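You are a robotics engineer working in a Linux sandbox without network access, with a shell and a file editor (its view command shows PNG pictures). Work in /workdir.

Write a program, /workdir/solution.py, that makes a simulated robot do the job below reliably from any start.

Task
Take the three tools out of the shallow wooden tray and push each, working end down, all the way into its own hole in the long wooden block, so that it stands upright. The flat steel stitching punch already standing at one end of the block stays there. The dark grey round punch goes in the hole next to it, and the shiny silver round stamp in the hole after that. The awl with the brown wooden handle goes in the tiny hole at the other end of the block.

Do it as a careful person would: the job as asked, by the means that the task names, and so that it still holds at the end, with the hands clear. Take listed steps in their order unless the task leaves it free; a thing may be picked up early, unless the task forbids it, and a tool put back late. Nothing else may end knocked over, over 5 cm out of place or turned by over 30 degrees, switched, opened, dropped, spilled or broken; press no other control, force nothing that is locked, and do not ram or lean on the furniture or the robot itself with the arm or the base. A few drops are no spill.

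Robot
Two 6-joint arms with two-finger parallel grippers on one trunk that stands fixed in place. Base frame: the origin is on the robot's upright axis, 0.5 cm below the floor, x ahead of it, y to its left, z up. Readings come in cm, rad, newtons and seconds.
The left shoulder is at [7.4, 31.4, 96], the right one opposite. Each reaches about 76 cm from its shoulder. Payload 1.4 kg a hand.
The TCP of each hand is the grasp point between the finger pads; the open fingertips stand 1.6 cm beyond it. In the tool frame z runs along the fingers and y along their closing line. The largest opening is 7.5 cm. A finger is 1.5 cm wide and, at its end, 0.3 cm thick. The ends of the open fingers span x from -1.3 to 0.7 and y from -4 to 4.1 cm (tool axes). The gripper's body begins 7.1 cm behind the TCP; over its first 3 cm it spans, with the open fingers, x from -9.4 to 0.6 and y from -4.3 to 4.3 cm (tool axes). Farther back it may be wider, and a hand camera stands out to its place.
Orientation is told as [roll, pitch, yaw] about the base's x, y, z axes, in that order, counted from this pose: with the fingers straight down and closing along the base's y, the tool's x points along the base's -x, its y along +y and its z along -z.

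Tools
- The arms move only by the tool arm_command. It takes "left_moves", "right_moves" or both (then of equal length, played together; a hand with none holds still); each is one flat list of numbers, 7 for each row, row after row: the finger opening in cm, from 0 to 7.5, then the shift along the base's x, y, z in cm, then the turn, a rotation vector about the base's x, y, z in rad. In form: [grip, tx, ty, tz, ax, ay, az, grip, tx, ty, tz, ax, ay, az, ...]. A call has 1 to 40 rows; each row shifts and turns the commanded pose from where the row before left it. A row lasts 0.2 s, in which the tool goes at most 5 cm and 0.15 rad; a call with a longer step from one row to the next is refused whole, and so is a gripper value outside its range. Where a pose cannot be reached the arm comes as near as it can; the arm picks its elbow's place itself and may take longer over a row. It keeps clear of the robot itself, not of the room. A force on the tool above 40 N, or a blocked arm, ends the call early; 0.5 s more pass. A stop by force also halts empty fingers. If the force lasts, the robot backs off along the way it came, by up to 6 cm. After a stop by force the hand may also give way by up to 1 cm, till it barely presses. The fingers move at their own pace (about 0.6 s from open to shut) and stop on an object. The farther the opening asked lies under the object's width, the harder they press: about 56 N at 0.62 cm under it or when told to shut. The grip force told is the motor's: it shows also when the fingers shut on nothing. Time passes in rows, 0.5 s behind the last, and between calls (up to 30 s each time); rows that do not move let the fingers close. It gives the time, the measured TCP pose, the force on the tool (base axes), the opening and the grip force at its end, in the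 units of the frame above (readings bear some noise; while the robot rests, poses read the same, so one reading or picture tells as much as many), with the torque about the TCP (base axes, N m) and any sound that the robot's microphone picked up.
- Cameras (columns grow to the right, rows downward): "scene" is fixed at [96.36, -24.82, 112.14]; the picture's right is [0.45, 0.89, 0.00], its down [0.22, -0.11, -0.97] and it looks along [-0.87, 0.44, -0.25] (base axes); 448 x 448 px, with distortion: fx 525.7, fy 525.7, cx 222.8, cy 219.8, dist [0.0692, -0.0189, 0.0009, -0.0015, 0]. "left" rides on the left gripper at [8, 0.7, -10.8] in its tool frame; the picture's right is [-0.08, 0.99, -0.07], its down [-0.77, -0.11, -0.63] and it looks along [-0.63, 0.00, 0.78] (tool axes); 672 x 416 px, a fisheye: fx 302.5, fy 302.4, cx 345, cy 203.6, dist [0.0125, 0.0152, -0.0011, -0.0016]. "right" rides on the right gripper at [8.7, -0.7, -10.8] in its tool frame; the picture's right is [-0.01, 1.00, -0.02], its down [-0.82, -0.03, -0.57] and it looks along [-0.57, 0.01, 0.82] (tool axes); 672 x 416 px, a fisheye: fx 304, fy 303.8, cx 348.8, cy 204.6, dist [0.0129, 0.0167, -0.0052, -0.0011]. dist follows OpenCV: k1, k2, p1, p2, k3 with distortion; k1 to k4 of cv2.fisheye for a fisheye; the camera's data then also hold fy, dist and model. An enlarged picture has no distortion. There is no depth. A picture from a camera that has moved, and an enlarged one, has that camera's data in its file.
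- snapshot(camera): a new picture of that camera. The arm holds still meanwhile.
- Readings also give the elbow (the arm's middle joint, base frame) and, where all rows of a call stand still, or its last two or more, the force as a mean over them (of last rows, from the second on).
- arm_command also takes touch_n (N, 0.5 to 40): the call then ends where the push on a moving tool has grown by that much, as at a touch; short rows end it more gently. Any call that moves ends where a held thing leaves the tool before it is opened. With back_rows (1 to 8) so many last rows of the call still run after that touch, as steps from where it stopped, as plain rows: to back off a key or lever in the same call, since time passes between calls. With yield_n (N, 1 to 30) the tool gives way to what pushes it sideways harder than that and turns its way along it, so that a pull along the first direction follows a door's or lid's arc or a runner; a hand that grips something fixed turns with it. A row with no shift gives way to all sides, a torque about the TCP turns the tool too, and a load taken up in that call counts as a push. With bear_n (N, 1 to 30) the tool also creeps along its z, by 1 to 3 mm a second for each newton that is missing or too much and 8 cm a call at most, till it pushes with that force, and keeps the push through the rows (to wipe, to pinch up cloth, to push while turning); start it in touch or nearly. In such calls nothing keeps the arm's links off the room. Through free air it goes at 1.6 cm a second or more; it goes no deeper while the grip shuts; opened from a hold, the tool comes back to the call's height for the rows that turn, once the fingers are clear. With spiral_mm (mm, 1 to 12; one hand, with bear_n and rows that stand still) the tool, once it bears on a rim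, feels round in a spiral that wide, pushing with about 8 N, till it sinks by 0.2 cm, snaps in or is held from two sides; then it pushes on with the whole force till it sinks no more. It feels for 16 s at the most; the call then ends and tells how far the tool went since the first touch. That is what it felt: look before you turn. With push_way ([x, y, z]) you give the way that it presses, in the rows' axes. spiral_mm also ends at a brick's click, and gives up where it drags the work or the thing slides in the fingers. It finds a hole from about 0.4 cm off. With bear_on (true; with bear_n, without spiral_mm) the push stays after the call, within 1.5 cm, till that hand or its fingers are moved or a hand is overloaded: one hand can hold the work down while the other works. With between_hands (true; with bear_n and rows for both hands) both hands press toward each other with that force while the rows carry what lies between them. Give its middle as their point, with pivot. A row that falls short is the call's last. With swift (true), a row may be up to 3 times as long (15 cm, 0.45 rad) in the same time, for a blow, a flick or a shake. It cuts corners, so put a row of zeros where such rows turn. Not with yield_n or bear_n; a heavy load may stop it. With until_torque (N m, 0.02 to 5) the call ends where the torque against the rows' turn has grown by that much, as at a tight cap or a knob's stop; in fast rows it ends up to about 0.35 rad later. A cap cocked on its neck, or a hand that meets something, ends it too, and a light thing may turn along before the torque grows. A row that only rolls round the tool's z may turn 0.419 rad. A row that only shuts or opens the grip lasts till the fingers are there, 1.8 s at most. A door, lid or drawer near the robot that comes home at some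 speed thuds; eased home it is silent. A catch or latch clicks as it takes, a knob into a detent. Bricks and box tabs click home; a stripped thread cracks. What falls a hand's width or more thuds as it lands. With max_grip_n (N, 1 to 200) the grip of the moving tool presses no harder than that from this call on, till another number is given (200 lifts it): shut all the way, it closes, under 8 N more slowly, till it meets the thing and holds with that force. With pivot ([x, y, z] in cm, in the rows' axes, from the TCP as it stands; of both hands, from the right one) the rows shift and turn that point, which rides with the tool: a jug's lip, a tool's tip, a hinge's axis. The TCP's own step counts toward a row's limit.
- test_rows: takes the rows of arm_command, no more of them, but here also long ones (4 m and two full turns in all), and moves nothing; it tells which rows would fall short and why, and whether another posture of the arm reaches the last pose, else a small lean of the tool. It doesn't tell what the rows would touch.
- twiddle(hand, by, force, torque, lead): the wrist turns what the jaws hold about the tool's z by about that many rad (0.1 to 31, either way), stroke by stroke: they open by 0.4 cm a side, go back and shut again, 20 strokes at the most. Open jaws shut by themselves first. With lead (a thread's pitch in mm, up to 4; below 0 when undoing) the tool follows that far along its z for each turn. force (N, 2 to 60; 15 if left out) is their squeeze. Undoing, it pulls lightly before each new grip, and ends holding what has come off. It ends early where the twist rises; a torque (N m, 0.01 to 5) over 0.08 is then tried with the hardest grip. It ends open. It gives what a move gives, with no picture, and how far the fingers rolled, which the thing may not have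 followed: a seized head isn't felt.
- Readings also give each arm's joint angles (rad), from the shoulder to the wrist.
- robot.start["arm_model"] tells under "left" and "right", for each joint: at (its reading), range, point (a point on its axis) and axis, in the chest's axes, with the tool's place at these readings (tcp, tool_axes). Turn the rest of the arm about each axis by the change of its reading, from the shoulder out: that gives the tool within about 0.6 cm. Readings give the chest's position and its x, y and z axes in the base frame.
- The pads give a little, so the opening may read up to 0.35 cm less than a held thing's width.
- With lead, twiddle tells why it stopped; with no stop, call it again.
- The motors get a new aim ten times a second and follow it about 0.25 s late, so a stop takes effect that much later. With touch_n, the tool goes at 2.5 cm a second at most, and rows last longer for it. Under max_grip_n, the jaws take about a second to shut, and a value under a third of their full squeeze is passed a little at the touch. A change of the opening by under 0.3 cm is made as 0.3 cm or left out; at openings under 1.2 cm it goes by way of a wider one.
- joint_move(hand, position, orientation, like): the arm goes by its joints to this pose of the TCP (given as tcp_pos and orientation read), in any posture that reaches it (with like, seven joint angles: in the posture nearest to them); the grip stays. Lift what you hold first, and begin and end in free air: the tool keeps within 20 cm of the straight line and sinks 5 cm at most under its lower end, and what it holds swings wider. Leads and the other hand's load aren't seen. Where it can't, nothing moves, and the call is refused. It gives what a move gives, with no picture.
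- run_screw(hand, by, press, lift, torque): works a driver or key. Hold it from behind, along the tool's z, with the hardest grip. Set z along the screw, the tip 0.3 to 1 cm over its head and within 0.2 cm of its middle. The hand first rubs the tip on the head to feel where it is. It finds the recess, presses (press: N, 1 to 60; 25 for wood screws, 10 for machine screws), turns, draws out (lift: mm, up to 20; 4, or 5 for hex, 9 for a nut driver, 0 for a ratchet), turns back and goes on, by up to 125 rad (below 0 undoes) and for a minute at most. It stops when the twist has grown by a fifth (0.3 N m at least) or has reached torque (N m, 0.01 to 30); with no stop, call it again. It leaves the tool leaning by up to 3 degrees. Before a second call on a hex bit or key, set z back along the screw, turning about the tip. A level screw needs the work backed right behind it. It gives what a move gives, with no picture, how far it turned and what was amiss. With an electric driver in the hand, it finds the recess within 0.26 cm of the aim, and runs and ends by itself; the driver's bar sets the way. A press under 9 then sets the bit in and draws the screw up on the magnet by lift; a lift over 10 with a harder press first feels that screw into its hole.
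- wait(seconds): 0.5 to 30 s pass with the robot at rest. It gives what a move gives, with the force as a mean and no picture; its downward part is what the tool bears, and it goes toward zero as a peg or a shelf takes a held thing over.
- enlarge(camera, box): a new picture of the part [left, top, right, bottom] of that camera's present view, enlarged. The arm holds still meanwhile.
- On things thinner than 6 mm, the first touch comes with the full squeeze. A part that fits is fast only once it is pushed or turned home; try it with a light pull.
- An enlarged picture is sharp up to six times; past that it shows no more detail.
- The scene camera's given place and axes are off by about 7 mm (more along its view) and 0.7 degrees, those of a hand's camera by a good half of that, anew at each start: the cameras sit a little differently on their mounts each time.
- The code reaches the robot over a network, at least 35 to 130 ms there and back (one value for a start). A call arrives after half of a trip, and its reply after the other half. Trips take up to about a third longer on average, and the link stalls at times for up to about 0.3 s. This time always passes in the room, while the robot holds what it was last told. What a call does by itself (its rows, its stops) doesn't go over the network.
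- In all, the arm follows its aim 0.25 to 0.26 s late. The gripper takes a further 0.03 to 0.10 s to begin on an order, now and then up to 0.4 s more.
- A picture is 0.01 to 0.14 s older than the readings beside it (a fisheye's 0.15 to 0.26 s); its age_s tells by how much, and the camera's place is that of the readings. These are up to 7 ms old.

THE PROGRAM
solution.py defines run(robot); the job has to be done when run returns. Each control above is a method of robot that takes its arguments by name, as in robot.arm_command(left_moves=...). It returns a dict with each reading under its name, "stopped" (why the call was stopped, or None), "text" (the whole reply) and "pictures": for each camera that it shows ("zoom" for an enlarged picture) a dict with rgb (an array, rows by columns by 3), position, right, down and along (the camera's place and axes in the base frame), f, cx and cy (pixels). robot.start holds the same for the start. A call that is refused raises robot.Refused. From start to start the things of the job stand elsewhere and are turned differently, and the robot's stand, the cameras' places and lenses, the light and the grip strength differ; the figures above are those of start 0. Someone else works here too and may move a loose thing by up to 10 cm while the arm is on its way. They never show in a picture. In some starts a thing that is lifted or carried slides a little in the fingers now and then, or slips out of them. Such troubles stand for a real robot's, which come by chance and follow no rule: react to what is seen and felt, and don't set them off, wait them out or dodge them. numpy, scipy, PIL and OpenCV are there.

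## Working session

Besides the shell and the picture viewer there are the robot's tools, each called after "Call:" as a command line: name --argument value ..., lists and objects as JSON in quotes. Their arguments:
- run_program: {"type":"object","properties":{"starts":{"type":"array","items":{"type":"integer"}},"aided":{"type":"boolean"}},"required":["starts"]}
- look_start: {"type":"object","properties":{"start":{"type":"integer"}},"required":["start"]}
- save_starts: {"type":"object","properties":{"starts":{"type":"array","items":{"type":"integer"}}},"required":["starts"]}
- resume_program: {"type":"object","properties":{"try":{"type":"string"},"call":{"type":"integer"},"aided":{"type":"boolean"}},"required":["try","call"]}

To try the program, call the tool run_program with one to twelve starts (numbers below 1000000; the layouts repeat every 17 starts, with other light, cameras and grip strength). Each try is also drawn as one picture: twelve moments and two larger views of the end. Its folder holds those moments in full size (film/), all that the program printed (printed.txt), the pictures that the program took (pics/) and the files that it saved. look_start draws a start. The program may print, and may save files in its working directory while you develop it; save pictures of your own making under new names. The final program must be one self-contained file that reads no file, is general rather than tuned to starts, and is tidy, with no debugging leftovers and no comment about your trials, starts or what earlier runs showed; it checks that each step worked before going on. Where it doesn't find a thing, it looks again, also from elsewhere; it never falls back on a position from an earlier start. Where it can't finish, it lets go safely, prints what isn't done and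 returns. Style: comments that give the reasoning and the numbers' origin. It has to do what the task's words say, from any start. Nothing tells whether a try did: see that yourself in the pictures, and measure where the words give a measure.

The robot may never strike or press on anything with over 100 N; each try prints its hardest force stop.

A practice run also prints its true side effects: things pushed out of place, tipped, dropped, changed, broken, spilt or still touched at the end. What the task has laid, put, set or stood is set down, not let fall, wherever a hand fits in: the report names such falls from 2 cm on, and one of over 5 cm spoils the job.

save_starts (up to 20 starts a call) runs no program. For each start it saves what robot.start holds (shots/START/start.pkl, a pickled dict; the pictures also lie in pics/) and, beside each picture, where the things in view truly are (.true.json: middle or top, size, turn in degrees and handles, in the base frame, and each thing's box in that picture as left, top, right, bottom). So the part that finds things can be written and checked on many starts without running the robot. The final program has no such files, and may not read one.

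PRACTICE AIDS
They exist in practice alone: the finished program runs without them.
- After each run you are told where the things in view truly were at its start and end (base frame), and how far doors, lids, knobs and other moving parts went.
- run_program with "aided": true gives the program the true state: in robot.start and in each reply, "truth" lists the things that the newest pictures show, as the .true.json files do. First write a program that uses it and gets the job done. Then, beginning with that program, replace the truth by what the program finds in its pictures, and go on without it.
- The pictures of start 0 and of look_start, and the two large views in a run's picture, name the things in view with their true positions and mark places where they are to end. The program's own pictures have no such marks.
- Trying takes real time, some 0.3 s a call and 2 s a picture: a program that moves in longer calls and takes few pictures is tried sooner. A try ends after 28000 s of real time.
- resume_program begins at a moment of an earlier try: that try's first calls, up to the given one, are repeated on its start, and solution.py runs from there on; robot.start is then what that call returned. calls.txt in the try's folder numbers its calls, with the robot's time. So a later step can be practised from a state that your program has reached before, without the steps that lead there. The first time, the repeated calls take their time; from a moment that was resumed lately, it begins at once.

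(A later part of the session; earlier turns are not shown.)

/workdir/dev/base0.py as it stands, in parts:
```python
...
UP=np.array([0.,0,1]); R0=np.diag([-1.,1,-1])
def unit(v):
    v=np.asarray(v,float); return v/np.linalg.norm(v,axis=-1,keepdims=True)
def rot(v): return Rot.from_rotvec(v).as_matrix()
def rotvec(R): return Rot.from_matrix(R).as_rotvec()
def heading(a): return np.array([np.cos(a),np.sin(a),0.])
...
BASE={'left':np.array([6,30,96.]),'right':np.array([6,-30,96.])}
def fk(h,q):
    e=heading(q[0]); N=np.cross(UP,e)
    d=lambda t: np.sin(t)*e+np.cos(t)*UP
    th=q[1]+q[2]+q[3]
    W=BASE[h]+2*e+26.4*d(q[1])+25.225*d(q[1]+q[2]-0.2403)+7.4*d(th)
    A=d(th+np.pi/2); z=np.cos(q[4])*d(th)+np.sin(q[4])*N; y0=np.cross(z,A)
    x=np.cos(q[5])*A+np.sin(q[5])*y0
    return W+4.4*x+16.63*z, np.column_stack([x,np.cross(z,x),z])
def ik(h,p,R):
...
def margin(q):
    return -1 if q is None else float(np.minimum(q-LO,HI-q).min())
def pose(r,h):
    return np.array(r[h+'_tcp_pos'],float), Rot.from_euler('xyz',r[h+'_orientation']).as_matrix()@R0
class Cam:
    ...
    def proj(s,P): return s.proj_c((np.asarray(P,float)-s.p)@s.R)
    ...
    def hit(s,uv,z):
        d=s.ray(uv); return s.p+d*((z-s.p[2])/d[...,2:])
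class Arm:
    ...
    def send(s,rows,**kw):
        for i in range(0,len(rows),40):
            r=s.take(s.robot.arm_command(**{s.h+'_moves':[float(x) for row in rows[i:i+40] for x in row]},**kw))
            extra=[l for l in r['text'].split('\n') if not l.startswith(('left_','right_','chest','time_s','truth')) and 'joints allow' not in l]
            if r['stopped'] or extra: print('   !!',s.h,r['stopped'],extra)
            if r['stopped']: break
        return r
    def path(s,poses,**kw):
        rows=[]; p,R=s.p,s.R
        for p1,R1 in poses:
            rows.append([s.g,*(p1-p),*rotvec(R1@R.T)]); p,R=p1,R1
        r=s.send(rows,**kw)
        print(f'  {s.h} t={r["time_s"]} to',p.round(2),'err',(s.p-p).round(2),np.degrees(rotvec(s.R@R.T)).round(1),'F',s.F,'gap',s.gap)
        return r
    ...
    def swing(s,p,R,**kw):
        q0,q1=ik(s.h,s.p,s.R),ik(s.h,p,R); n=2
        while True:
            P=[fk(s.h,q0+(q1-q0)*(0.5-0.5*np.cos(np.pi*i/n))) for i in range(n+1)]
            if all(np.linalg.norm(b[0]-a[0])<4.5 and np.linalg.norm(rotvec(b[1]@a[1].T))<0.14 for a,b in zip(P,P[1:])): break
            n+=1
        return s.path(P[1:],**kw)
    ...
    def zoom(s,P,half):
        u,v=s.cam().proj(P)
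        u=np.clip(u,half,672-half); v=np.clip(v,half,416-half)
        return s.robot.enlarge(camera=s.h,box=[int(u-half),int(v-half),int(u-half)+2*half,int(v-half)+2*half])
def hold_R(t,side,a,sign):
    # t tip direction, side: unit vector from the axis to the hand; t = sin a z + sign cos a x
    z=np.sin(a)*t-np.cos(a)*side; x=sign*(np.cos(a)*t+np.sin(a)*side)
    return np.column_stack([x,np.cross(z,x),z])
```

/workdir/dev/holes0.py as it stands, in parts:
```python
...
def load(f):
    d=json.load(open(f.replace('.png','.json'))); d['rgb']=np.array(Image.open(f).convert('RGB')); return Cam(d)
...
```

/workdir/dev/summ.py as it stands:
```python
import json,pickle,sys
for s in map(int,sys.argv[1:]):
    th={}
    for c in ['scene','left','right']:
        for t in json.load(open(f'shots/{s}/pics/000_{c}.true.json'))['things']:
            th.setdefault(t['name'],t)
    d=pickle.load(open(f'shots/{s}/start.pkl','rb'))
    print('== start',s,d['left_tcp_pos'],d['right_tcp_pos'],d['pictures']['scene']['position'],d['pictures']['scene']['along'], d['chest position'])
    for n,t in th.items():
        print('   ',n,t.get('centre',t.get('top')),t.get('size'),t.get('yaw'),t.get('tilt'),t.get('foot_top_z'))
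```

View /workdir/dev/m.png

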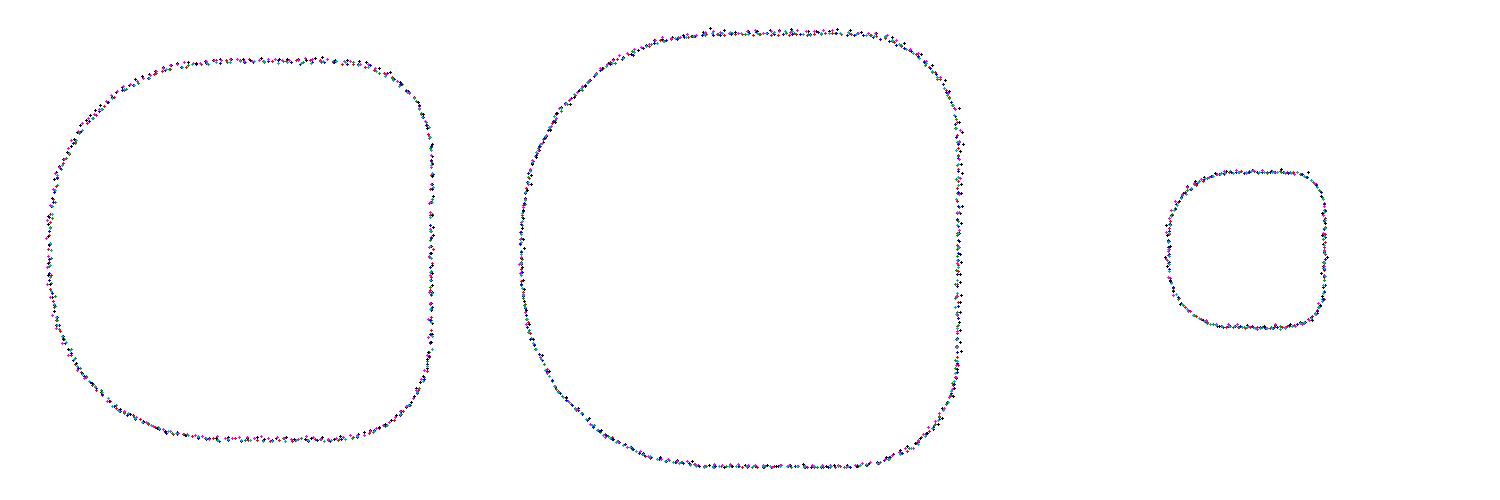

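```bash
cd /workdir && cat > dev/e2.py <<'E'
D=np.radians
def run(robot):
    T={t['name']:t for t in robot.start['truth']}
    A=Arm(robot,'right')
    hole=np.array(T['star stamp hole']['top'])+[0,0,3.2]
    d=hole-BASE['right']; az=np.arctan2(d[1],d[0])
    R=hold_R(-UP,-heading(az+0.2),D(50),1); p=hole+UP*13
    A.swing(p,R)
    qc=ik('right',p,R); q0=qc.copy(); log=[]
    print('q',q0.round(2))
    def to(q):
        nonlocal qc
        a,b=fk('right',qc),fk('right',q); qc=q
        A.send([[7.5,*(b[0]-a[0]),*rotvec(b[1]@a[1].T)]])
        qm=ik('right',A.p,A.R); log.append((q-q0,qm-q0))
        print(np.round((q-q0)*1000).astype(int),np.round((qm-q)*1000,1),np.round((qm-q0)*1000,1))
    sg=np.array([1,1,-1,1,1,1.])
    for c in [10,20,30,33,36,39,42,38,34,30,26,22,18,14,10,6,2,-2,-6,-10,-30,-20,-10,0,-30,0,-22,0,-15,0]:
        to(q0+sg*c/1000)
E
cat dev/base0.py dev/e2.py > solution.py
```

```text
(no output)
```

Call:
run_program --starts '[2,29]' --aided true

```text
start 2: the program ran to its end; ended at 26 s after 31 calls; force stops 0; side effects: none; picture: runs/004_start2/film.png
truly, at the start (base frame, cm): round hole punch middle [42.2, 10.5, 82.0], turned -77.0 degrees; round hole punch hole top [49.2, -21.6, 81.7], turned -105.0 degrees; star stamp middle [43.5, 4.5, 82.0], turned -77.0 degrees; star stamp hole top [48.0, -26.2, 81.7], turned -105.0 degrees; scratch awl middle [45.3, 1.0, 82.7], turned -179.0 degrees; awl hole top [46.7, -30.9, 81.7], turned -105.0 degrees; stitching punch middle [50.5, -17.0, 87.2], turned -115.0 degrees; tool block middle [48.6, -23.9, 82.9], turned -105.0 degrees; finished work tray middle [44.7, 4.6, 82.2], turned -77.0 degrees; spare harness needle middle [57.2, -16.4, 80.9], turned -95.0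 degrees; spare harness needle middle [59.1, -15.9, 80.9], turned -115.0 degrees; broken needle point middle [60.9, -12.1, 80.9], turned -105.0 degrees; punching pad middle [66.4, 43.7, 84.5], turned -91.0 degrees; granite slab middle [66.4, 43.7, 82.5], turned -88.0 degrees; waxed thread middle [63.1, -27.9, 81.0]; spare harness needle middle [64.0, -12.8, 80.9], turned -64.0 degrees
truly, at the end (base frame, cm): round hole punch middle [42.2, 10.5, 82.0], turned -77.0 degrees; round hole punch hole top [49.2, -21.6, 81.7], turned -105.0 degrees; star stamp middle [43.5, 4.5, 82.0], turned -77.0 degrees; star stamp hole top [48.0, -26.2, 81.7], turned -105.0 degrees; scratch awl middle [45.3, 1.0, 82.7], turned -179.0 degrees; awl hole top [46.7, -30.9, 81.7], turned -105.0 degrees; stitching punch middle [50.5, -17.0, 87.2], turned -115.0 degrees; tool block middle [48.6, -23.9, 82.9], turned -105.0 degrees; spare harness needle middle [57.2, -16.4, 80.9], turned -95.0 degrees; waxed thread middle [63.1, -27.9, 81.0]; spare harness needle middle [59.1, -15.9, 80.9], turned -115.0 degrees; broken needle point middle [60.9, -12.1, 80.9], turned -105.0 degrees; leather key fob holder middle [68.9, -21.4, 82.0], turned -146.0 degrees; spare harness needle middle [64.0, -12.8, 80.9], turned -64.0 degrees; pliers handle middle [73.1, -33.8, 81.4], turned to 11.0 degrees (shut 11.0, open 0.0); bone folder middle [68.0, -6.7, 81.2], turned -23.0 degrees
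truly, parts that move: pliers handle turns from 11 (shut) to 0 (open) degrees: 11 at the start, 11 to 11 on the way, 11 at the end
 -33  33  33  33] [ -0.6 -13.1  13.6  -8.8  -9.8  -1.3] [ 32.4  19.9 -19.4  24.2  23.2  31.7]
[ 36  36 -36  36  36  36] [ -1.3 -10.3  12.6  -7.4  -6.   -3.3] [ 34.7  25.7 -23.4  28.6  30.   32.7]
[ 39  39 -39  39  39  39] [  0.9 -13.4  15.8 -11.2 -11.2  -2.1] [ 39.9  25.6 -23.2  27.8  27.8  36.9]
[ 42  42 -42  42  42  42] [-1.8 -8.  11.1 -4.5 -6.5 -5.3] [ 40.2  34.  -30.9  37.5  35.5  36.7]
[ 38  38 -38  38  38  38] [-0.  -5.3  7.9 -1.8 -1.8 -2.9] [ 38.   32.7 -30.1  36.2  36.2  35.1]
[ 34  34 -34  34  34  34] [ 1.6 -1.8  4.5 -1.  -3.4  2.8] [ 35.6  32.2 -29.5  33.   30.6  36.8]
[ 30  30 -30  30  30  30] [ 4.2  1.9  0.   3.7 -0.6  5.7] [ 34.2  31.9 -30.   33.7  29.4  35.7]
[ 26  26 -26  26  26  26] [ 2.1  6.4 -4.1  8.1  4.6  1.7] [ 28.1  32.4 -30.1  34.1  30.6  27.7]
[ 22  22 -22  22  22  22] [ 4.2  7.5 -0.2  2.1 -3.6  4.9] [ 26.2  29.5 -22.2  24.1  18.4  26.9]
[ 18  18 -18  18  18  18] [ 3.6 10.5 -0.5 -1.   2.1  2. ] [ 21.6  28.5 -18.5  17.   20.1  20. ]
[ 14  14 -14  14  14  14] [ 4.4 11.2 -2.6  1.9 -2.6  3.8] [ 18.4  25.2 -16.6  15.9  11.4  17.8]
[ 10  10 -10  10  10  10] [ 4.9  8.4  1.1 -1.3  0.1  2.8] [14.9 18.4 -8.9  8.7 10.1 12.8]
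[ 6  6 -6  6  6  6] [ 1.1 11.5 -0.5 -0.8  3.1  2.7] [ 7.1 17.5 -6.5  5.2  9.1  8.7]
[ 2  2 -2  2  2  2] [ 4.4 13.5 -4.4  1.8  0.9  4.3] [ 6.4 15.5 -6.4  3.8  2.9  6.3]
[-2 -2  2 -2 -2 -2] [ 2.6  8.7  4.2 -4.8  6.2  5.5] [ 0.6  6.7  6.2 -6.8  4.2  3.5]
[-6 -6  6 -6 -6 -6] [ 3.2 11.1  2.1 -1.3  8.6  0.8] [-2.8  5.1  8.1 -7.3  2.6 -5.2]
[-10 -10  10 -10 -10 -10] [ 3.2 10.2  0.4 -0.1  1.3  3.3] [ -6.8   0.2  10.4 -10.1  -8.7  -6.7]
[-30 -30  30 -30 -30 -30] [ 2.  11.4 -4.7  4.   9.2  2.8] [-28.  -18.6  25.3 -26.  -20.8 -27.2]
[-20 -20  20 -20 -20 -20] [-2.   3.9  3.6 -2.9 -3.2 -0.3] [-22.  -16.1  23.6 -22.9 -23.2 -20.3]
[-10 -10  10 -10 -10 -10] [-3.5 -4.6  3.5 -4.6 -6.8  0. ] [-13.5 -14.6  13.5 -14.6 -16.8 -10. ]
[0 0 0 0 0 0] [-5.5 -4.9  7.  -4.9 -4.  -7.4] [-5.5 -4.9  7.  -4.9 -4.  -7.4]
[-30 -30  30 -30 -30 -30] [ 3.2  9.2  4.5 -5.8  6.2  2.7] [-26.8 -20.8  34.5 -35.8 -23.8 -27.3]
[0 0 0 0 0 0] [ -2.6 -11.2  10.9  -5.7  -5.5  -3.1] [ -2.6 -11.2  10.9  -5.7  -5.5  -3.1]
[-22 -22  22 -22 -22 -22] [ 7.3  9.4 -6.9  5.4 -0.6  4. ] [-14.7 -12.6  15.1 -16.6 -22.6 -18. ]
[0 0 0 0 0 0] [ -6.1 -11.3  15.1  -8.3  -2.5  -3.8] [ -6.1 -11.3  15.1  -8.3  -2.5  -3.8]
[-15 -15  15 -15 -15 -15] [ 3.2  2.3 -0.3  2.   6.   7.2] [-11.8 -12.7  14.7 -13.   -9.   -7.8]
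[0 0 0 0 0 0] [-3.6 -8.6  8.3 -2.6 -4.4 -2.1] [-3.6 -8.6  8.3 -2.6 -4.4 -2.1]

start 29: the program ran to its end; ended at 27 s after 31 calls; force stops 0; side effects: none; picture: runs/004_start29/film.png
truly, at the start (base frame, cm): round hole punch middle [48.8, 22.1, 80.4], turned -73.0 degrees; round hole punch hole top [57.0, -6.5, 80.1], turned -67.0 degrees; star stamp middle [50.6, 17.2, 80.4], turned -73.0 degrees; star stamp hole top [58.9, -10.9, 80.1], turned -67.0 degrees; scratch awl middle [51.8, 14.5, 81.1], turned 150.0 degrees; awl hole top [60.8, -15.4, 80.1], turned -67.0 degrees; stitching punch middle [55.2, -2.1, 85.6], turned -69.0 degrees; tool block middle [58.0, -8.7, 81.3], turned -67.0 degrees; finished work tray middle [51.1, 17.7, 80.5], turned -73.0 degrees
truly, at the end (base frame, cm): round hole punch middle [48.8, 22.1, 80.4], turned -73.0 degrees; round hole punch hole top [57.0, -6.5, 80.1], turned -67.0 degrees; star stamp middle [50.6, 17.2, 80.4], turned -73.0 degrees; star stamp hole top [58.9, -10.9, 80.1], turned -67.0 degrees; scratch awl middle [51.8, 14.5, 81.1], turned 150.0 degrees; awl hole top [60.8, -15.4, 80.1], turned -67.0 degrees; stitching punch middle [55.2, -2.1, 85.6], turned -69.0 degrees; tool block middle [58.0, -8.7, 81.3], turned -67.0 degrees; spare harness needle middle [67.1, -16.4, 79.4], turned -70.0 degrees; broken needle point middle [68.8, -17.3, 79.4], turned -64.0 degrees; spare harness needle middle [68.6, -20.5, 79.4], turned -73.0 degrees; spare harness needle middle [71.8, -18.4, 79.4], turned -39.0 degrees; opened needle packet middle [71.8, -3.4, 79.4], its own corners [[67.9, -0.6, 79.4], [69.3, -7.6, 79.4], [75.8, -6.3, 79.4], [74.3, 0.8, 79.4]], 100% lying open;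 clamp screw middle [72.3, 4.3, 87.8], turned to 0.0 degrees (shut 0.0, open 720.0); bone folder middle [76.3, -10.9, 79.6], turned -20.0 degrees; car key fob unlock button middle [76.2, -25.9, 80.9], slid to -0.0 (shut 0.0, open 0.1)
truly, parts that move: clamp screw turns from 0 (shut) to 720 (open) degrees: 0 at the start, 0 to 0 on the way, 0 at the end; clamp jaw slides from 0 (shut) to 8 (open) mm: 0 at the start, 0 to 0 on the way, 0 at the end; car key fob unlock button slides from 0 (shut) to 1 (open) mm: -0 at the start, -0 to -0 on the way, -0 at the end
 -10.8  -6.5  -2.9] [ 29.8  15.1 -19.3  22.2  26.5  30.1]
[ 36  36 -36  36  36  36] [ -3.6 -11.3   6.9  -0.4  -2.9  -5.5] [ 32.4  24.7 -29.1  35.6  33.1  30.5]
[ 39  39 -39  39  39  39] [ -1.6 -13.6   9.6  -6.4  -7.5  -5.8] [ 37.4  25.4 -29.4  32.6  31.5  33.2]
[ 42  42 -42  42  42  42] [-2.6 -8.3  1.4 -2.2 -7.  -3. ] [ 39.4  33.7 -40.6  39.8  35.   39. ]
[ 38  38 -38  38  38  38] [ 1.  -2.8 -9.4  1.1 -2.7 -0.3] [ 39.   35.2 -47.4  39.1  35.3  37.7]
[ 34  34 -34  34  34  34] [ 1.5  0.6 -5.9  4.2  1.6  4.2] [ 35.5  34.6 -39.9  38.2  35.6  38.2]
[ 30  30 -30  30  30  30] [ 3.8  4.8 -7.1  3.1  2.3  4.1] [ 33.8  34.8 -37.1  33.1  32.3  34.1]
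[ 26  26 -26  26  26  26] [  3.3   8.4 -11.    7.7   6.7   3.7] [ 29.3  34.4 -37.   33.7  32.7  29.7]
[ 22  22 -22  22  22  22] [ 4.1  9.1  4.4 -6.5  2.9  5.5] [ 26.1  31.1 -17.6  15.5  24.9  27.5]
[ 18  18 -18  18  18  18] [ 1.2 13.3 -0.6 -0.7  3.5  0.9] [ 19.2  31.3 -18.6  17.3  21.5  18.9]
[ 14  14 -14  14  14  14] [  2.8  15.9 -11.9   8.7   5.2   2.7] [ 16.8  29.9 -25.9  22.7  19.2  16.7]
[ 10  10 -10  10  10  10] [  3.2  17.1 -10.3   6.5   1.2   5.1] [ 13.2  27.1 -20.3  16.5  11.2  15.1]
[ 6  6 -6  6  6  6] [ 3.8 17.2 -3.2  1.   2.6  4.4] [ 9.8 23.2 -9.2  7.   8.6 10.4]
[ 2  2 -2  2  2  2] [ 5.5 14.4 -1.2  1.9  1.6  7.2] [ 7.5 16.4 -3.2  3.9  3.6  9.2]
[-2 -2  2 -2 -2 -2] [ 2.6 19.5 -7.   4.7  5.5  4.5] [ 0.6 17.5 -5.   2.7  3.5  2.5]
[-6 -6  6 -6 -6 -6] [ 3.6 15.7 -3.7  4.3  5.2  6.9] [-2.4  9.7  2.3 -1.7 -0.8  0.9]
[-10 -10  10 -10 -10 -10] [ 1.4 15.4 -2.2  4.1  9.6  4.3] [-8.6  5.4  7.8 -5.9 -0.4 -5.7]
[-30 -30  30 -30 -30 -30] [ 3.1 13.3  1.4  4.4  3.7  3. ] [-26.9 -16.7  31.4 -25.6 -26.3 -27. ]
[-20 -20  20 -20 -20 -20] [-2.4  3.4  7.   0.4 -4.5 -3.9] [-22.4 -16.6  27.  -19.6 -24.5 -23.9]
[-10 -10  10 -10 -10 -10] [-2.1 -5.9  8.2 -3.1 -8.1 -4.1] [-12.1 -15.9  18.2 -13.1 -18.1 -14.1]
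[0 0 0 0 0 0] [ -3.6 -11.3  -1.6  -0.4  -5.8  -2.7] [ -3.6 -11.3  -1.6  -0.4  -5.8  -2.7]
[-30 -30  30 -30 -30 -30] [  7.1  15.7 -16.8  13.7   2.3   4.9] [-22.9 -14.3  13.2 -16.3 -27.7 -25.1]
[0 0 0 0 0 0] [ -8.  -12.    6.1  -5.8  -2.5  -7. ] [ -8.  -12.    6.1  -5.8  -2.5  -7. ]
[-22 -22  22 -22 -22 -22] [  4.4   9.7 -14.9  12.3   4.6   2.8] [-17.6 -12.3   7.1  -9.7 -17.4 -19.2]
[0 0 0 0 0 0] [-6.9 -8.2  2.6 -2.3 -4.6 -3.7] [-6.9 -8.2  2.6 -2.3 -4.6 -3.7]
[-15 -15  15 -15 -15 -15] [  1.9   8.5 -17.1  13.    8.1  -1.4] [-13.1  -6.5  -2.1  -2.   -6.9 -16.4]
[0 0 0 0 0 0] [-6.2 -4.7  5.1 -2.1  1.6 -7.2] [-6.2 -4.7  5.1 -2.1  1.6 -7.2]
```

Call:
save_starts --starts '[17,18,19,25,34,42,170,1708,51012,999991]'

```text
shots/17: start.pkl, pics/000_scene.true.json, pics/000_right.true.json, pics/000_left.true.json
shots/18: start.pkl, pics/000_scene.true.json, pics/000_right.true.json, pics/000_left.true.json
shots/19: start.pkl, pics/000_scene.true.json, pics/000_right.true.json, pics/000_left.true.json
shots/25: start.pkl, pics/000_scene.true.json, pics/000_right.true.json, pics/000_left.true.json
shots/34: start.pkl, pics/000_scene.true.json, pics/000_right.true.json, pics/000_left.true.json
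shots/42: start.pkl, pics/000_scene.true.json, pics/000_right.true.json, pics/000_left.true.json
shots/170: start.pkl, pics/000_scene.true.json, pics/000_right.true.json, pics/000_left.true.json
shots/1708: start.pkl, pics/000_scene.true.json, pics/000_right.true.json, pics/000_left.true.json
shots/51012: start.pkl, pics/000_scene.true.json, pics/000_right.true.json, pics/000_left.true.json
shots/999991: start.pkl, pics/000_scene.true.json, pics/000_right.true.json, pics/000_left.true.json
```

```bash
cd /workdir && python3 dev/summ.py 17 34 170 25 42 1708 51012 999991 | grep -E "==|round hole punch \[|stamp \[|awl \[|block|tray" | cut -c1-110
```

```text
== start 17 [31.71, 23.71, 100.37] [27.0, -2.85, 100.38] [ 92.75 -28.3  111.3 ] [-0.8483  0.4755 -0.233 ] [-0.
    round hole punch [40.2, 27.8, 81.5] [1.0, 1.0, 10.0] -96.0 90 [81.0, 82.0]
    star stamp [39.7, 22.1, 81.5] [1.2, 1.2, 10.5] -96.0 91 [80.8, 82.2]
    scratch awl [39.9, 19.5, 82.2] [2.9, 2.9, 11.5] 128.0 86 [80.4, 84.1]
    finished work tray [40.5, 22.8, 81.7] [18.9, 13.2, 2.4] -96.0 0 [80.5, 82.8]
    tool block [46.6, -1.1, 82.5] [20.0, 5.5, 4.0] -91.0 0 [80.5, 84.5]
== start 34 [29.8, 26.0, 100.33] [26.37, -7.22, 100.37] [ 32.32 -62.56 112.01] [ 0.0255  0.9719 -0.234 ] [0.01
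    round hole punch [40.2, 27.8, 81.5] [1.0, 1.0, 10.0] -96.0 90 [81.0, 82.0]
    star stamp [39.7, 22.1, 81.5] [1.2, 1.2, 10.5] -96.0 91 [80.8, 82.2]
    scratch awl [39.9, 19.5, 82.2] [2.9, 2.9, 11.5] 128.0 86 [80.4, 84.1]
    finished work tray [40.5, 22.8, 81.7] [18.9, 13.2, 2.4] -96.0 0 [80.5, 82.8]
    tool block [46.6, -1.1, 82.5] [20.0, 5.5, 4.0] -91.0 0 [80.5, 84.5]
== start 170 [32.69, 22.24, 100.36] [26.52, -5.85, 100.41] [ 94.18 -24.76 113.67] [-0.8608  0.4292 -0.2736] [-
    round hole punch [40.2, 27.8, 81.5] [1.0, 1.0, 10.0] -96.0 90 [81.0, 82.0]
    star stamp [39.7, 22.1, 81.5] [1.2, 1.2, 10.5] -96.0 91 [80.8, 82.2]
    scratch awl [39.9, 19.5, 82.2] [2.9, 2.9, 11.5] 128.0 86 [80.4, 84.1]
    finished work tray [40.5, 22.8, 81.7] [18.9, 13.2, 2.4] -96.0 0 [80.5, 82.8]
    tool block [46.6, -1.1, 82.5] [20.0, 5.5, 4.0] -91.0 0 [80.5, 84.5]
== start 25 [30.43, 39.14, 99.96] [32.32, -27.79, 100.18] [ -10.94 -101.32  134.43] [ 0.5006  0.79   -0.3539] 
    round hole punch [50.5, 1.6, 81.3] [1.0, 1.0, 10.0] -77.0 90 [80.8, 81.8]
    star stamp [51.9, -3.9, 81.3] [1.2, 1.2, 10.5] -77.0 91 [80.6, 82.0]
    scratch awl [53.0, -6.3, 82.0] [2.9, 2.9, 11.5] 147.0 86 [80.2, 83.8]
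    tool block [51.0, -28.8, 82.2] [20.0, 5.5, 4.0] -77.0 0 [80.2, 84.2]
    finished work tray [52.5, -3.0, 81.4] [18.9, 13.2, 2.4] -77.0 0 [80.2, 82.6]
== start 42 [30.42, 39.14, 99.98] [30.8, -24.61, 100.15] [ -32.02 -137.08  134.36] [ 0.4782  0.8373 -0.2651] [
    round hole punch [50.5, 1.6, 81.3] [1.0, 1.0, 10.0] -77.0 90 [80.8, 81.8]
    star stamp [51.9, -3.9, 81.3] [1.2, 1.2, 10.5] -77.0 91 [80.6, 82.0]
    scratch awl [53.0, -6.3, 82.0] [2.9, 2.9, 11.5] 147.0 86 [80.2, 83.8]
    tool block [51.0, -28.8, 82.2] [20.0, 5.5, 4.0] -77.0 0 [80.2, 84.2]
    finished work tray [52.5, -3.0, 81.4] [18.9, 13.2, 2.4] -77.0 0 [80.2, 82.6]
== start 1708 [30.47, 39.2, 99.86] [31.06, -24.25, 100.15] [ -5.85 -68.46 113.95] [ 0.7128  0.6618 -0.2323] [0
    round hole punch [50.5, 1.6, 81.3] [1.0, 1.0, 10.0] -77.0 90 [80.8, 81.8]
    star stamp [51.9, -3.9, 81.3] [1.2, 1.2, 10.5] -77.0 91 [80.6, 82.0]
    scratch awl [53.0, -6.3, 82.0] [2.9, 2.9, 11.5] 147.0 86 [80.2, 83.8]
    tool block [51.0, -28.8, 82.2] [20.0, 5.5, 4.0] -77.0 0 [80.2, 84.2]
    finished work tray [52.5, -3.0, 81.4] [18.9, 13.2, 2.4] -77.0 0 [80.2, 82.6]
== start 51012 [25.43, 47.49, 101.98] [26.47, -6.84, 99.28] [-13.42 -87.74 122.14] [ 0.4995  0.8327 -0.2389] [
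    round hole punch [48.8, 22.1, 80.4] [1.0, 1.0, 10.0] -73.0 90 [79.9, 80.9]
    star stamp [50.6, 17.2, 80.4] [1.2, 1.2, 10.5] -73.0 91 [79.7, 81.1]
    scratch awl [51.8, 14.5, 81.1] [2.9, 2.9, 11.5] 150.0 86 [79.3, 82.9]
    tool block [58.0, -8.7, 81.3] [20.0, 5.5, 4.0] -67.0 0 [79.3, 83.3]
    finished work tray [51.1, 17.7, 80.5] [18.7, 13.1, 2.3] -73.0 0 [79.3, 81.7]
== start 999991 [27.93, 18.14, 102.95] [26.94, -3.6, 100.42] [ 93.12 -28.53 108.77] [-0.8555  0.4797 -0.1949] 
    round hole punch [40.2, 27.8, 81.5] [1.0, 1.0, 10.0] -96.0 90 [81.0, 82.0]
    star stamp [39.7, 22.1, 81.5] [1.2, 1.2, 10.5] -96.0 91 [80.8, 82.2]
    scratch awl [39.9, 19.5, 82.2] [2.9, 2.9, 11.5] 128.0 86 [80.4, 84.1]
    finished work tray [40.5, 22.8, 81.7] [18.9, 13.2, 2.4] -96.0 0 [80.5, 82.8]
    tool block [46.6, -1.1, 82.5] [20.0, 5.5, 4.0] -91.0 0 [80.5, 84.5]
```

```bash
cd /workdir && cat > dev/prof0.py <<'E'
import sys; sys.path.insert(0,'dev')
from holes0 import *
c=load('runs/003_start2/pics/003_zoom.png'); k=672/600
out=[]
for tip,rear,z in [((454,252),(295,94),82.0),((357,335),(187,194),82.0),((324,260),(158,402),82.7)]:
    a=c.hit(np.array(tip)*k,z); b=c.hit(np.array(rear)*k,z); t=unit(b-a); n=np.cross(UP,t); print(np.linalg.norm(b-a))
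    n=unit(np.cross(t,c.p-a))
    S,U=np.meshgrid(np.arange(-0.5,12.5,0.01),np.arange(-1.7,1.7,0.01) if z>82.5 else np.arange(-1,1,0.01))
    uv=c.proj(a+S[...,None]*t+U[...,None]*n).astype(np.float32)
    im=cv2.remap(c.rgb,uv[...,0],uv[...,1],cv2.INTER_CUBIC)
    for i in range(13): im[:25,50+100*i]=255; im[-25:,50+100*i]=255
    out.append(im)
Image.fromarray(np.vstack(out)).save('dev/m.png')
E
python3 dev/prof0.py
```

```text
9.8702769973983
10.53245524327922
11.85281414609675
```

View /workdir/dev/m.png

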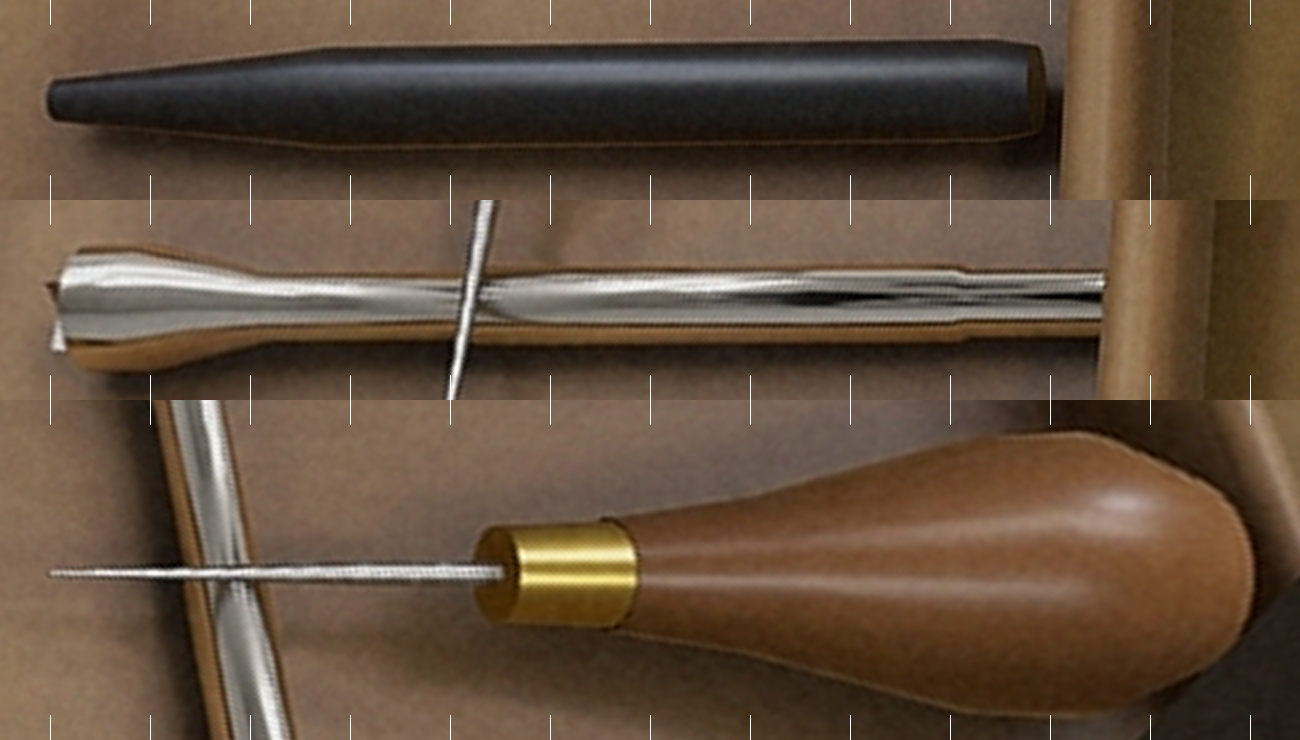

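```bash
cd /workdir && cat > dev/fing0.py <<'E'
import sys; sys.path.insert(0,'dev')
from holes0 import *
rows=[]
for s in [0,1,2,3,5,7,8,9,11,13]:
    d=pickle.load(open(f'shots/{s}/start.pkl','rb')); r=[]
    for h in ['left','right']:
        c=Cam(d['pictures'][h]); p,R=pose(d,h)
        c.p=R.T@(c.p-p); c.R=R.T@c.R
        o=np.array([0.3,0,1.6]); v=unit(np.array([-0.83,0,-0.55]))
        Y,V=np.meshgrid(np.arange(-6,6,0.02),np.arange(-1,1.5,0.02))
        uv=c.proj(o+Y[...,None]*np.array([0,1,0])+V[...,None]*v).astype(np.float32)
        im=cv2.remap(c.rgb,uv[...,0],uv[...,1],cv2.INTER_CUBIC)
        for y in (-3.85,3.85): cv2.drawMarker(im,(int((y+6)*50),50),(0,255,255),cv2.MARKER_CROSS,10)
        r.append(im)
    rows.append(np.hstack(r))
Image.fromarray(np.vstack(rows)).save('dev/m.png')
E
python3 dev/fing0.py
```

```text
(no output)
```

View /workdir/dev/m.png

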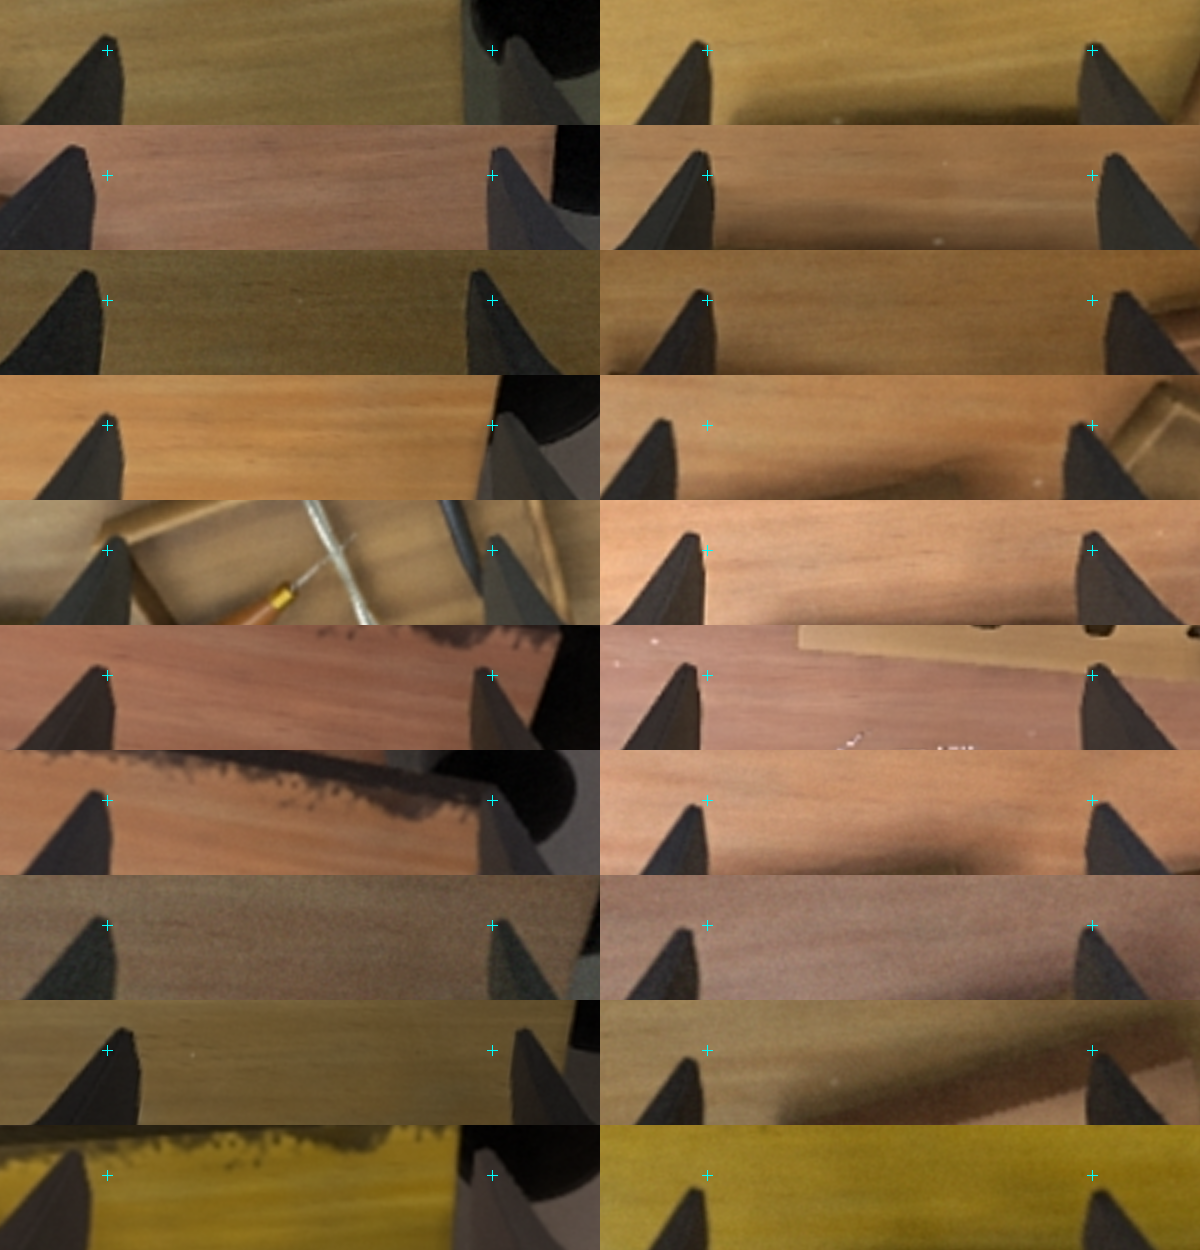

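```bash
cd /workdir && ls . dev runs && cat > dev/fing1.py <<'E'
import sys; sys.path.insert(0,'dev')
from holes0 import *
import os
res=[];shapes=[]
o=np.array([0.3,0,1.6]); v=unit(np.array([-0.83,0,-0.55]))
for s in sorted(map(int,os.listdir('shots'))):
    d=pickle.load(open(f'shots/{s}/start.pkl','rb'))
    for h in ['left','right']:
        c=Cam(d['pictures'][h]); p,R=pose(d,h)
        c.p=R.T@(c.p-p); c.R=R.T@c.R
        Y,V=np.meshgrid(np.arange(-7,7,0.02),np.arange(-1.2,2,0.02))
        uv=c.proj(o+Y[...,None]*np.array([0,1,0])+V[...,None]*v).astype(np.float32)
        im=cv2.remap(c.rgb,uv[...,0],uv[...,1],cv2.INTER_CUBIC)[...,0]
        ap=[]
        for half in (slice(0,350),slice(350,700)):
            g=cv2.GaussianBlur(im[:,half],(0,0),1.5); t,m=cv2.threshold(g,0,1,cv2.THRESH_BINARY_INV|cv2.THRESH_OTSU)
            n,lab,st,_=cv2.connectedComponentsWithStats(m); i=1+np.argmax(st[1:,4])
            if st[i,1]<5 or st[i,4]<0.95*m.sum(): break
            top=st[i,1]; row=np.nonzero(lab[top+5]==i)[0]; yc=Y[0,half][0]+row.mean()*0.02
            if len(row)>25: break
            sh=[(np.nonzero(lab[top+k]==i)[0][[0,-1]]-row.mean())*0.02 for k in (3,5,10,20,30,40,50,60,70)]
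            ap.append((yc,V[top,0],np.array(sh)))
        if len(ap)==2:
            res.append((h=='left',(ap[0][0]+ap[1][0])/2,(ap[1][0]-ap[0][0])/2,(ap[0][1]+ap[1][1])/2,ap[1][1]-ap[0][1]))
            shapes.append((h=='left',-ap[0][2][:,::-1],ap[1][2]))
res=np.array(res)
for l in (1,0):
    r=res[res[:,0]==l]; print('left' if l else 'right',len(r),'mid y, half span, v, dv',r[:,1:].mean(0).round(2),r[:,1:].std(0).round(2))
    print(np.median([s[1] for s in shapes if s[0]==l],0).T.round(2)); print(np.median([s[2] for s in shapes if s[0]==l],0).T.round(2))
E
python3 dev/fing1.py
```

```text
.:
dev
pics
runs
shots
solution.py
start0

dev:
base0.py
e1.py
e2.py
feas.py
fing0.py
holes0.py
kin0.py
m.png
m_left.png
m_right.png
m_scene.png
mont.py
prof0.py
summ.py

runs:
002_start2
003_start2
004_start2
004_start29
left 2 mid y, half span, v, dv [-0.08  4.26 -0.36  0.03] [0.06 0.02 0.14 0.01]
[[-0.16 -0.19 -0.22 -0.28 -0.32 -0.36 -0.38 -0.38 -0.36]
 [ 0.16  0.19  0.28  0.48  0.66  0.84  1.04  1.23  1.41]]
[[-0.16 -0.18 -0.2  -0.22 -0.24 -0.28 -0.29 -0.29 -0.28]
 [ 0.16  0.18  0.26  0.4   0.54  0.7   0.82  0.96  1.1 ]]
right 5 mid y, half span, v, dv [ 0.29  4.43 -0.27 -0.12] [0.61 0.55 0.32 0.19]
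[[-0.15 -0.17 -0.19 -0.22 -0.26 -0.31 -0.33 -4.03 -4.03]
 [ 0.14  0.17  0.24  0.37  0.51  0.63  0.77  0.89  1.03]]
[[-0.15 -0.21 -0.23 -0.29 -0.84 -0.88 -1.24 -2.   -3.85]
 [ 0.15  0.21  0.29  2.47  2.42  2.47  2.47  2.39  2.23]]
```

```bash
cd /workdir && cat > dev/e3.py <<'E'
import builtins
def print(*a):
    with open('log.txt','a') as f: builtins.print(*a,file=f)
D=np.radians
def view_pose(arm,P,az,el,dist):
    a=np.cos(el)*heading(az)-np.sin(el)*UP
    r=unit(np.cross(UP,a)); Rc=np.column_stack([r,np.cross(a,r),a])
    R=Rc@arm.cR.T
    return P-dist*a-R@arm.cp,R
def run(robot):
    T={t['name']:t for t in robot.start['truth']}
    L,Rr=Arm(robot,'left'),Arm(robot,'right')
    for A,y in ((Rr,-16),(L,16)):
        p,R=view_pose(A,np.array([27,y,108.]),0,D(35),0)
        print(ik(A.h,p,R))
        A.swing(p,R)
        c=A.lens.c
        robot.enlarge(camera=A.h,box=[int(c[0])-200,0,int(c[0])+200,248])
    for n in ['round hole punch','star stamp','scratch awl']:
        c=np.array(T[n]['centre']); ty=T['finished work tray']['yaw']
        t=heading(D(ty+90)) if 'awl' not in n else heading(D(ty+180+(45 if T[n]['tilt']==86 else 0)))
        g=c+t*(1.5 if 'awl' not in n else 0)
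        best=(-1,)
        for sign in (1,-1):
          for a in range(-25,31,5):
            for roll in range(-10,11,5) if 'awl' not in n else range(-20,21,5):
                R=hold_R(t,rot(t*D(roll))@UP,D(a),sign); p=g-1.2*R[:,2]+UP*5.5
                m=margin(ik('left',p,R))
                sc=min(m,0.25)-0.001*(abs(a)+2*abs(roll))
                if sc>best[0]: best=(sc,p,R,m)
        if len(best)>1 and best[3]>0.05:
            L.swing(best[1],best[2]); L.zoom(c,125)
E
cat dev/base0.py dev/e3.py > solution.py
```

```text
(no output)
```

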